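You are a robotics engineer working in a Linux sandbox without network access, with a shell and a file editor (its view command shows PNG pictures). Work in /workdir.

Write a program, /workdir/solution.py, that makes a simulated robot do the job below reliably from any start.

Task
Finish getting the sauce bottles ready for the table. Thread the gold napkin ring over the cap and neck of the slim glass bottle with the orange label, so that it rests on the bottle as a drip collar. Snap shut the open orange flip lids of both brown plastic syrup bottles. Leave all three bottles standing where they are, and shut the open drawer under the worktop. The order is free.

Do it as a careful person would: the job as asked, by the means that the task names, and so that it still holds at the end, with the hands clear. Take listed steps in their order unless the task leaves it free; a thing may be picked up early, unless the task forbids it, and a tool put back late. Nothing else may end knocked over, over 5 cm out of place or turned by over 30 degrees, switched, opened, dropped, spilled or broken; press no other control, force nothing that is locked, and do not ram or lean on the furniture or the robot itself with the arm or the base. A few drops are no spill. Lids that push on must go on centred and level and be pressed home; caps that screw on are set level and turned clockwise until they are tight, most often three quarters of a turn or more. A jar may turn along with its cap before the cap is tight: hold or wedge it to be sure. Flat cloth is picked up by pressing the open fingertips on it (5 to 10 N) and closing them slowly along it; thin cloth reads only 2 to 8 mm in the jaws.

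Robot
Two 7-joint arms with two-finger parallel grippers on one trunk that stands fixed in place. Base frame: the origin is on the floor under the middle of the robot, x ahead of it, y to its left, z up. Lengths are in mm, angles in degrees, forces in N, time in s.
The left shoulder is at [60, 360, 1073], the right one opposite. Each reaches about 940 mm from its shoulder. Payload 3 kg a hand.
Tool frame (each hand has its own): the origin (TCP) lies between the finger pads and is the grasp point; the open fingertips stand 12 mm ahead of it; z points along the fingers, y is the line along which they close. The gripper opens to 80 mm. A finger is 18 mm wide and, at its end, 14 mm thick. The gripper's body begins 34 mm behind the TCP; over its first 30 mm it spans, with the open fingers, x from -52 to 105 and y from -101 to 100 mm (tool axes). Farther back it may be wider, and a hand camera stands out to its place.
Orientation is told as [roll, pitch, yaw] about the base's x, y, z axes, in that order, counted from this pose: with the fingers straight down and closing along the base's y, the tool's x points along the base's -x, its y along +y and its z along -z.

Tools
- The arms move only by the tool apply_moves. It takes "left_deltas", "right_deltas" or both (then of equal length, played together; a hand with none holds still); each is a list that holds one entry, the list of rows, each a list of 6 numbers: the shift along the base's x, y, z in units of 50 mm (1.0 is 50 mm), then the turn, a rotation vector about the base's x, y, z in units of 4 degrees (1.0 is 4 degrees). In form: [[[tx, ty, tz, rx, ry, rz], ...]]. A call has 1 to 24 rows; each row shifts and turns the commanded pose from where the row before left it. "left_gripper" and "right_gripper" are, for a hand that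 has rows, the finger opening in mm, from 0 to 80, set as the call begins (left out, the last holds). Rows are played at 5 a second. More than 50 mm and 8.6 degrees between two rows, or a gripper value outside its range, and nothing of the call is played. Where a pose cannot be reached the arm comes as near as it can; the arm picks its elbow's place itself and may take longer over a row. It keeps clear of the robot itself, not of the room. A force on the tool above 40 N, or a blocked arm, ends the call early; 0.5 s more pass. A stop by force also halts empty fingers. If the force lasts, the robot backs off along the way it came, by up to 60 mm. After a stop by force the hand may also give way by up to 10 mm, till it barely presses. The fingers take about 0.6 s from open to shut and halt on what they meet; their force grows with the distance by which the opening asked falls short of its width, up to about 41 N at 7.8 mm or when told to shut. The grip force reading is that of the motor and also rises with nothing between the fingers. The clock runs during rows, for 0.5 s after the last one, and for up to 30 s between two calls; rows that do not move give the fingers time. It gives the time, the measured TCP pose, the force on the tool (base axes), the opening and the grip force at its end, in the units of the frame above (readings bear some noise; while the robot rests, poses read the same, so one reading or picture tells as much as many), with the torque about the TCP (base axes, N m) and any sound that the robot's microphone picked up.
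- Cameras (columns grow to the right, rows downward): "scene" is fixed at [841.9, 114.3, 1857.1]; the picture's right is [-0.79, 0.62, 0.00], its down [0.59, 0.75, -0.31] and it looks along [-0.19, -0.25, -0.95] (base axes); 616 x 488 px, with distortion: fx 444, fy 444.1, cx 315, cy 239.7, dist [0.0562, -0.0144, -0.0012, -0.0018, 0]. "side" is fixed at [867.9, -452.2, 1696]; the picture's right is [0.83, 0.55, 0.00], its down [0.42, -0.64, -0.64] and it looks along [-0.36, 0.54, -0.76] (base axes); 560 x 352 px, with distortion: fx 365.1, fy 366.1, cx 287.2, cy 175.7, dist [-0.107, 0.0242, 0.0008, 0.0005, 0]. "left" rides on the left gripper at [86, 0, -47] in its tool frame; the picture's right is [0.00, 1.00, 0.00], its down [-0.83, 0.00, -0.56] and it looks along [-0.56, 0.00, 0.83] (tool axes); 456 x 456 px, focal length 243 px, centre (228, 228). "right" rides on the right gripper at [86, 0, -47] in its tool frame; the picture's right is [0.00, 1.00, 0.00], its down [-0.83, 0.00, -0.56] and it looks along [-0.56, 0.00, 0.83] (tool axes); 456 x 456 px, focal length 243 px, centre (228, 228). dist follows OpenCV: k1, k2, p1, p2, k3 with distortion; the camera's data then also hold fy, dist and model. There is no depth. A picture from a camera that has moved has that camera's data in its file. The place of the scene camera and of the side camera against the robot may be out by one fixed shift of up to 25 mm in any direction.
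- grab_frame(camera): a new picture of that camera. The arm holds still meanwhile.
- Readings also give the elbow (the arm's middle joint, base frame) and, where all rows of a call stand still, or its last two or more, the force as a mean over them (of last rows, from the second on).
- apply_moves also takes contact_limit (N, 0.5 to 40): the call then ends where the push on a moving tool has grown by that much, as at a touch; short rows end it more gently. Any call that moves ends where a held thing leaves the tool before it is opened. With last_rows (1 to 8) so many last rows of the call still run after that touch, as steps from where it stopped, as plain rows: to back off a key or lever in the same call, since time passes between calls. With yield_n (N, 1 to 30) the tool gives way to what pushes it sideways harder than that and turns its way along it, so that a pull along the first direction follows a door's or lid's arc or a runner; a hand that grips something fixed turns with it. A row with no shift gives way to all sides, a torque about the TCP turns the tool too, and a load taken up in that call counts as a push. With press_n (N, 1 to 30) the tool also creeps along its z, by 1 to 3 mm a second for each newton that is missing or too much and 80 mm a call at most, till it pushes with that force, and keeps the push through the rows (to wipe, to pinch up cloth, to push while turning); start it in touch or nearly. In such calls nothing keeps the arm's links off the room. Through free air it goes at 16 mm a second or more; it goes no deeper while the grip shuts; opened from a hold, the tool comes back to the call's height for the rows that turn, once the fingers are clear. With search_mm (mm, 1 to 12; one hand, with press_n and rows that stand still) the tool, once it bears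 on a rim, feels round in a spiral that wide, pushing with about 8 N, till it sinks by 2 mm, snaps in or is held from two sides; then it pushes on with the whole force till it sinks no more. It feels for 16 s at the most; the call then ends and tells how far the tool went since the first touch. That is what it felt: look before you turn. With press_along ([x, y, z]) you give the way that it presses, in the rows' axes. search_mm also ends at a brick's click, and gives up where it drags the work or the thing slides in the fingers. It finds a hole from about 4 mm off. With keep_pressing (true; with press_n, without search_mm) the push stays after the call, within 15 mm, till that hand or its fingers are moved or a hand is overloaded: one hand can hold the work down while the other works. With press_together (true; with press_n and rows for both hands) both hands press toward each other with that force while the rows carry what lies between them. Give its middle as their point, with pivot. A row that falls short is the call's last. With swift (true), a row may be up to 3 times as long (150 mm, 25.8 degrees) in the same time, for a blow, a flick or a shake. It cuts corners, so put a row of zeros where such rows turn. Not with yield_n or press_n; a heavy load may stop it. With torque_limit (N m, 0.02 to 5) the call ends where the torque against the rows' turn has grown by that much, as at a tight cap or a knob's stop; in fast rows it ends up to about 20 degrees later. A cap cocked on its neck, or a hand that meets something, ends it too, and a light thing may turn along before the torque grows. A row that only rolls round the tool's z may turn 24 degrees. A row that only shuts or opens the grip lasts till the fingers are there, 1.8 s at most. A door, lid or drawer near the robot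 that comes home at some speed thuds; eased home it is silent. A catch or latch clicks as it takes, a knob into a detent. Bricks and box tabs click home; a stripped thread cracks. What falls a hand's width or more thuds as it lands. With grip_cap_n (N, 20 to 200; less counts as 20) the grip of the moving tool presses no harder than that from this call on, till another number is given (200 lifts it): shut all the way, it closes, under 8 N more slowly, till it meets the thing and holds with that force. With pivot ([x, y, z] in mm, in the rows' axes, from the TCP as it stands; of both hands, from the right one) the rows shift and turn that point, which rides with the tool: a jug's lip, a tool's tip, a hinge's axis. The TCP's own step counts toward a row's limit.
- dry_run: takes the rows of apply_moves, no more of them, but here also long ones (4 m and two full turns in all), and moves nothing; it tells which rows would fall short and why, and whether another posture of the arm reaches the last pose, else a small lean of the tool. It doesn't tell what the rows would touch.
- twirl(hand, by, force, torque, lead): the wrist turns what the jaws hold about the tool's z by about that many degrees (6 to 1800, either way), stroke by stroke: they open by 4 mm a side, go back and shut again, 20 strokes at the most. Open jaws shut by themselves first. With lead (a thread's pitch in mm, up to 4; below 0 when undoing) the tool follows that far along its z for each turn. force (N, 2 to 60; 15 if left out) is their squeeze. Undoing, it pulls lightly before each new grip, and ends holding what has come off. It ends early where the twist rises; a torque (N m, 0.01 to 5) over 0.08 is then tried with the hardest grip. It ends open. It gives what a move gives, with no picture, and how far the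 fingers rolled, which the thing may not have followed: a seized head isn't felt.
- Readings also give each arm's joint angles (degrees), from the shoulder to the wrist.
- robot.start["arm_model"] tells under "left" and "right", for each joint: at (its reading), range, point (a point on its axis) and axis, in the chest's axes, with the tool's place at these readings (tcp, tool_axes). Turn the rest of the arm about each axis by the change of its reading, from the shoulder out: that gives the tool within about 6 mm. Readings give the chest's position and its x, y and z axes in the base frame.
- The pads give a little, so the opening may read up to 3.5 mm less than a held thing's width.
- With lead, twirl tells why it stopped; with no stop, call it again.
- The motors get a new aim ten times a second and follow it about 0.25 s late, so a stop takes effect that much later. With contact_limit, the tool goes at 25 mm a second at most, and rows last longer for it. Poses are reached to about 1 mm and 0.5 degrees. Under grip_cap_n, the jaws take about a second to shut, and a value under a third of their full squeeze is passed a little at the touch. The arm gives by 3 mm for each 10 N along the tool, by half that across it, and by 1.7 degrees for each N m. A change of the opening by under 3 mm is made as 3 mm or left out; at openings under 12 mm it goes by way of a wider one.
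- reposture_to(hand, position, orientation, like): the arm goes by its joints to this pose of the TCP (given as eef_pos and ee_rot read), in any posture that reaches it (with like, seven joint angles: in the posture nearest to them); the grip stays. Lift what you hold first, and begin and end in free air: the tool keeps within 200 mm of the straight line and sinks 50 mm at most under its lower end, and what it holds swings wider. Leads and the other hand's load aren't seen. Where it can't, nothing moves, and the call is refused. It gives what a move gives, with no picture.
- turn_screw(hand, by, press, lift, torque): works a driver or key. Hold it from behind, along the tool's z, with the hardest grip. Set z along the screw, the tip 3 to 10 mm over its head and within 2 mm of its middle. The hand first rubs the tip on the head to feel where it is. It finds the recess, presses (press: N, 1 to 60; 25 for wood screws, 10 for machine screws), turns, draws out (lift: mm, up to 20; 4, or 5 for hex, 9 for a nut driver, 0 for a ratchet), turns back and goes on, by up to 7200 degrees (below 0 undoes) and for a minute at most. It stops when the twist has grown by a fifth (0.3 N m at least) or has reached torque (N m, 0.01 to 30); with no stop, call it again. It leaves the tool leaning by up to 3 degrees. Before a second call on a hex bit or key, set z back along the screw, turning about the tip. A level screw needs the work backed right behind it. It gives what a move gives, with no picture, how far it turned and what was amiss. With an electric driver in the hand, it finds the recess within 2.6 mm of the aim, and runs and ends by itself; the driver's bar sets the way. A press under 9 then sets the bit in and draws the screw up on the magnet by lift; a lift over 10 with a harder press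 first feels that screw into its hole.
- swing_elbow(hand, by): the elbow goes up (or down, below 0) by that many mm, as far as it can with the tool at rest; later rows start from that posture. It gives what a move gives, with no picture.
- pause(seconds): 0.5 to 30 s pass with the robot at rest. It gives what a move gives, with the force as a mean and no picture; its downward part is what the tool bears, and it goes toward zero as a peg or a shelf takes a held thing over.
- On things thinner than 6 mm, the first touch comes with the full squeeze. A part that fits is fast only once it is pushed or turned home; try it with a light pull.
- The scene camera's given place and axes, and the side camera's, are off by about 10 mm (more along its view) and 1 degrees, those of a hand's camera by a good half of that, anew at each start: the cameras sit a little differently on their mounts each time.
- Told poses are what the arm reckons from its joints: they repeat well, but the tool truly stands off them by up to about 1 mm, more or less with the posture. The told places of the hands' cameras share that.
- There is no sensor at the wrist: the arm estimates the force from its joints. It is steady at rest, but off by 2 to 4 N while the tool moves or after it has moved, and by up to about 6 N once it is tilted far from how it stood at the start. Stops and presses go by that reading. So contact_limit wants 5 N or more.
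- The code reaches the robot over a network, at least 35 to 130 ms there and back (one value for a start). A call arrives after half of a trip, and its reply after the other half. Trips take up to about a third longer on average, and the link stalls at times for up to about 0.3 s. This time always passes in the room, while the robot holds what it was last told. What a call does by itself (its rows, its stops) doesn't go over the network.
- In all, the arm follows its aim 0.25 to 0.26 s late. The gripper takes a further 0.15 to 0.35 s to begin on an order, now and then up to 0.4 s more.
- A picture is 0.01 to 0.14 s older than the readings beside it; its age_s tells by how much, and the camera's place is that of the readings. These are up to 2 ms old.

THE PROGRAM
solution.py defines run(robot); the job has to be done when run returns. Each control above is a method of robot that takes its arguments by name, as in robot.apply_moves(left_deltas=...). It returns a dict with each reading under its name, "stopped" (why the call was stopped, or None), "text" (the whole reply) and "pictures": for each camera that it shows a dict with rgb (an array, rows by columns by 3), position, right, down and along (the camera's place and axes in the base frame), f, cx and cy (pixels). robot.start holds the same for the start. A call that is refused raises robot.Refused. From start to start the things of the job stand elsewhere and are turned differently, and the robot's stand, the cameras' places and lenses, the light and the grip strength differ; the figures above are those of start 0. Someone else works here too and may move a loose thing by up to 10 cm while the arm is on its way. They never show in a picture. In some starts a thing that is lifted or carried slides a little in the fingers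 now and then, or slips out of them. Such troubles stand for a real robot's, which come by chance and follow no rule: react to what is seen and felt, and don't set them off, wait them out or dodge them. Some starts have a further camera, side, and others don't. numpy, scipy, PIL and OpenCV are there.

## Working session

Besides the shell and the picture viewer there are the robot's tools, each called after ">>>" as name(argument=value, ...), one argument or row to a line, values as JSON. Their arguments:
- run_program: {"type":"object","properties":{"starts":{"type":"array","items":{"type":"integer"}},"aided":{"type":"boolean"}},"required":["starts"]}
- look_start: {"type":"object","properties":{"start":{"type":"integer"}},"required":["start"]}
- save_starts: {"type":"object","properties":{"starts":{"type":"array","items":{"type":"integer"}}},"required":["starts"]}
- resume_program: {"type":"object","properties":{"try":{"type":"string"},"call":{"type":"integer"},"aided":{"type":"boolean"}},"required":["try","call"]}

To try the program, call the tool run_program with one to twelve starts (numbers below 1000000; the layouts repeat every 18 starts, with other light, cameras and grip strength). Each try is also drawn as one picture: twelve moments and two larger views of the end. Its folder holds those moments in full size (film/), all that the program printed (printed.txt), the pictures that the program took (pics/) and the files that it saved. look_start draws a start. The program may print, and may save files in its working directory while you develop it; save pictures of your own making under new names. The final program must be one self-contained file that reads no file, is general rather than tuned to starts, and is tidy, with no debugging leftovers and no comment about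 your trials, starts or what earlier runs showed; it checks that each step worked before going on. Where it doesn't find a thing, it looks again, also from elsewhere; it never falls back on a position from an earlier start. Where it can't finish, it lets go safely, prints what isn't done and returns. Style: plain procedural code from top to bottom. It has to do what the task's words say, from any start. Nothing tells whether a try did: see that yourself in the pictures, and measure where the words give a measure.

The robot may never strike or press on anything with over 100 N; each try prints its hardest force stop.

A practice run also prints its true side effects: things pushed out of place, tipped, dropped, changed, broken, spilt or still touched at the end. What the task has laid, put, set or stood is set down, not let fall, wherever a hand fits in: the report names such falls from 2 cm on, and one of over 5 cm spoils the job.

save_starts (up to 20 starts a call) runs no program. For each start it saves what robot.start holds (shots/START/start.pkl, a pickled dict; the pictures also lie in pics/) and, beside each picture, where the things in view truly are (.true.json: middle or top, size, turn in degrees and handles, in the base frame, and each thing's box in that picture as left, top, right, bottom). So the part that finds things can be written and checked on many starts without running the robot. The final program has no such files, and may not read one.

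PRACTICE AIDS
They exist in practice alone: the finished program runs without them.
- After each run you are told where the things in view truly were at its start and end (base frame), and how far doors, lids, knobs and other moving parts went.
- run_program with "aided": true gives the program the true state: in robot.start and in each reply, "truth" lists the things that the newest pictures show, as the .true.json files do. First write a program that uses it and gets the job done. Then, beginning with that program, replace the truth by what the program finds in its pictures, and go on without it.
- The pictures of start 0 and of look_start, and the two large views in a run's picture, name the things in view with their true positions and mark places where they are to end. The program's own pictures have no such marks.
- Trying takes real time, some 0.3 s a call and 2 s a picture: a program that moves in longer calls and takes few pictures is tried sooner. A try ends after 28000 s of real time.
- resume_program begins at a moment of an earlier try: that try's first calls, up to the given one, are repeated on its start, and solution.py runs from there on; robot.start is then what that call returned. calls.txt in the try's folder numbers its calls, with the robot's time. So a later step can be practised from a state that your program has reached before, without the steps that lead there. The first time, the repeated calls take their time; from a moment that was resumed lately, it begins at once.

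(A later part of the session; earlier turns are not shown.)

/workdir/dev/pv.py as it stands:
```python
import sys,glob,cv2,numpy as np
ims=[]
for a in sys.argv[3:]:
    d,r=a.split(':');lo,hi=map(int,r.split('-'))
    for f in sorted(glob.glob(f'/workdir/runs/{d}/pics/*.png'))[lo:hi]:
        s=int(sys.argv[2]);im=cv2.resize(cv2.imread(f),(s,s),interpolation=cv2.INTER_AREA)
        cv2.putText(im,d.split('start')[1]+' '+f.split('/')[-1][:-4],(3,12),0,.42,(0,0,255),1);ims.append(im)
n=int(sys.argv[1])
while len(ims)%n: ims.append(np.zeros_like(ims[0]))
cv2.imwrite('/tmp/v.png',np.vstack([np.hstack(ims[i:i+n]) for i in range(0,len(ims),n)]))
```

View /tmp/v.png

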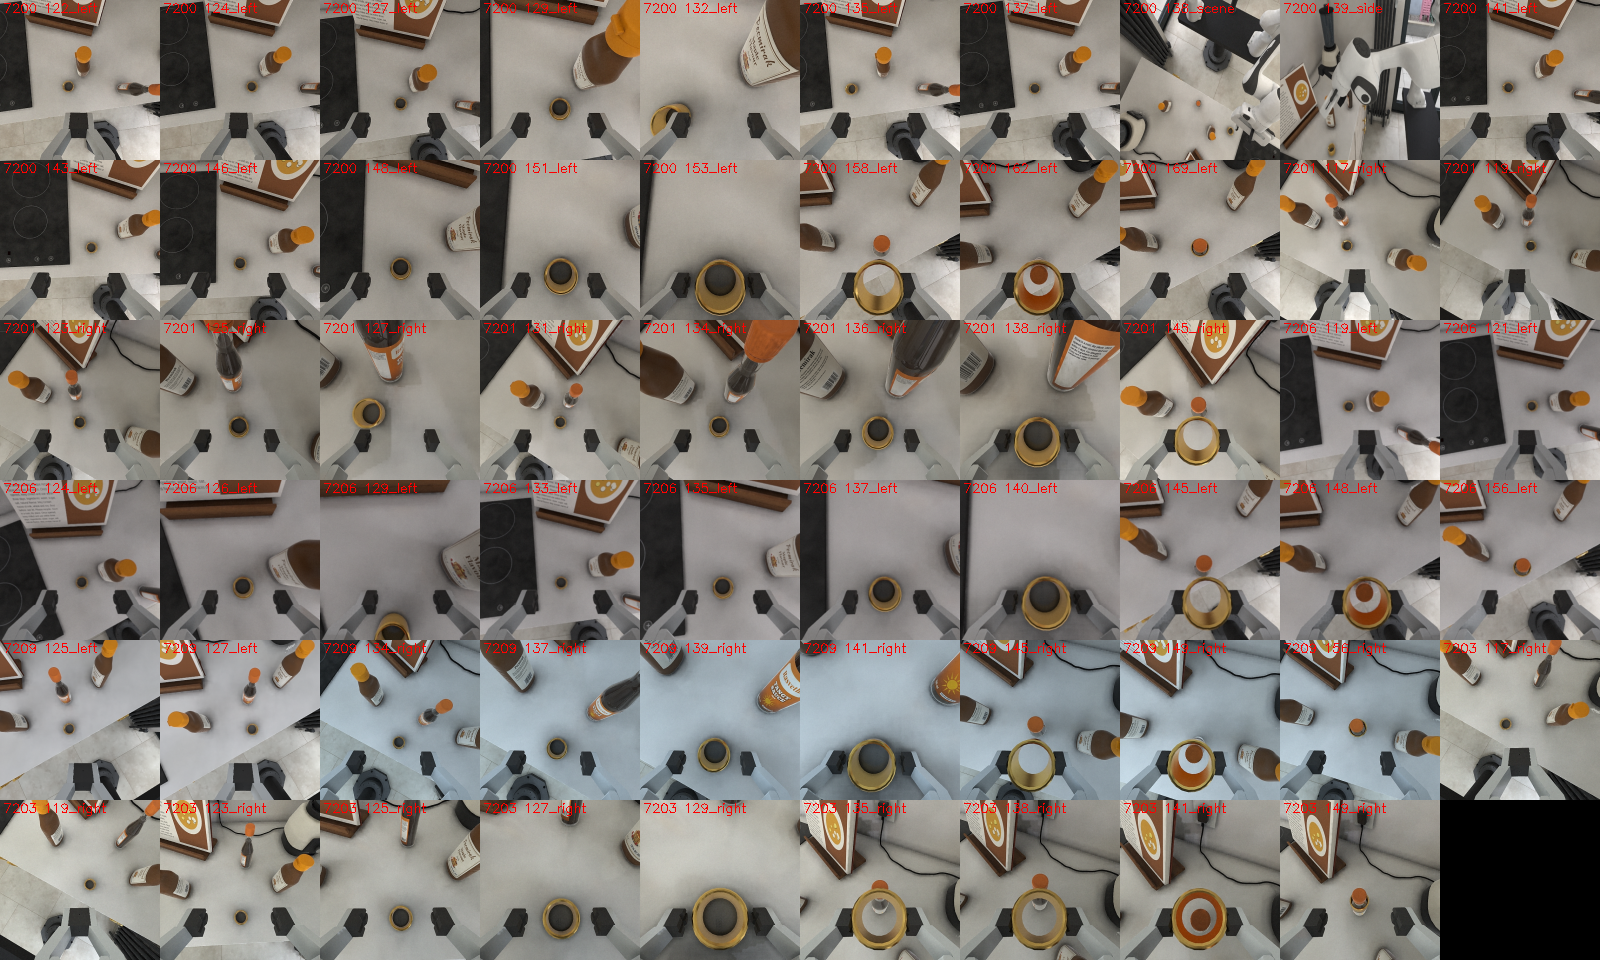

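```bash
cd /workdir; tail -24 runs/026_start3601/calls.txt | tr '\n' ';'; echo; tail -20 runs/029_start7203/calls.txt | tr '\n' ';'; python3 dev/pv.py 6 300 026_start3601:32-38 029_start7203:31-37
```

```text
110 204.1 s grab_frame;111 205.9 s apply_moves;112 206.0 s dry_run;113 206.1 s grab_frame;114 207.6 s apply_moves;115 208.3 s apply_moves;116 209.3 s apply_moves;117 209.4 s dry_run;118 210.9 s apply_moves;119 212.3 s reposture_to;120 214.5 s apply_moves;121 214.5 s grab_frame;122 216.7 s apply_moves;123 216.8 s dry_run;124 216.9 s grab_frame;125 218.3 s apply_moves;126 223.5 s apply_moves;127 224.5 s apply_moves;128 226.8 s apply_moves;129 227.8 s apply_moves;130 228.9 s apply_moves;131 229.0 s grab_frame;132 230.1 s apply_moves;133 235.3 s reposture_to;
107 193.5 s apply_moves;108 193.7 s dry_run;109 199.2 s apply_moves;110 200.4 s apply_moves;111 200.5 s grab_frame;112 200.8 s dry_run;113 202.2 s apply_moves;114 202.2 s grab_frame;115 204.3 s apply_moves;116 204.4 s dry_run;117 204.4 s grab_frame;118 205.6 s apply_moves;119 210.2 s apply_moves;120 211.4 s apply_moves;121 213.3 s apply_moves;122 214.3 s apply_moves;123 215.2 s apply_moves;124 215.3 s grab_frame;125 216.4 s apply_moves;126 221.2 s reposture_to;
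```

View /tmp/v.png

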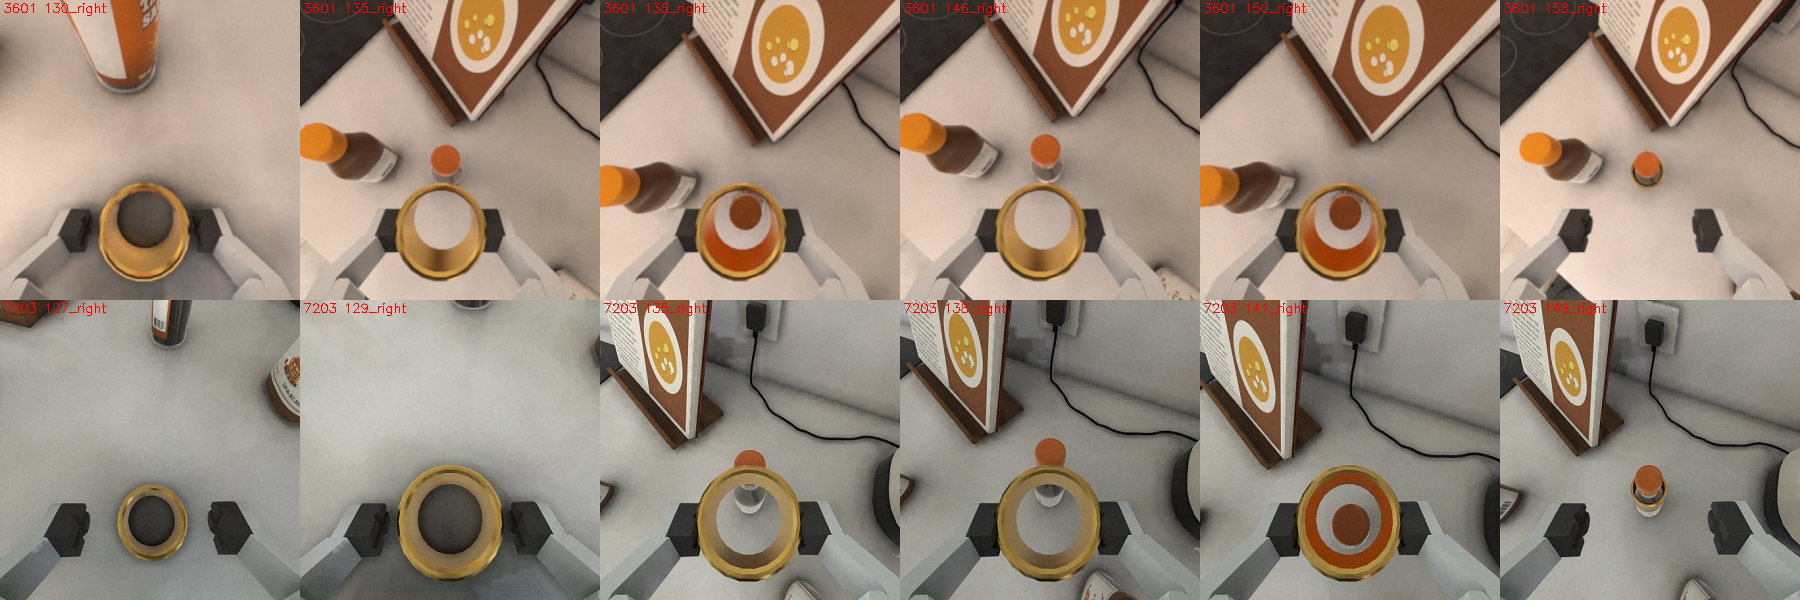

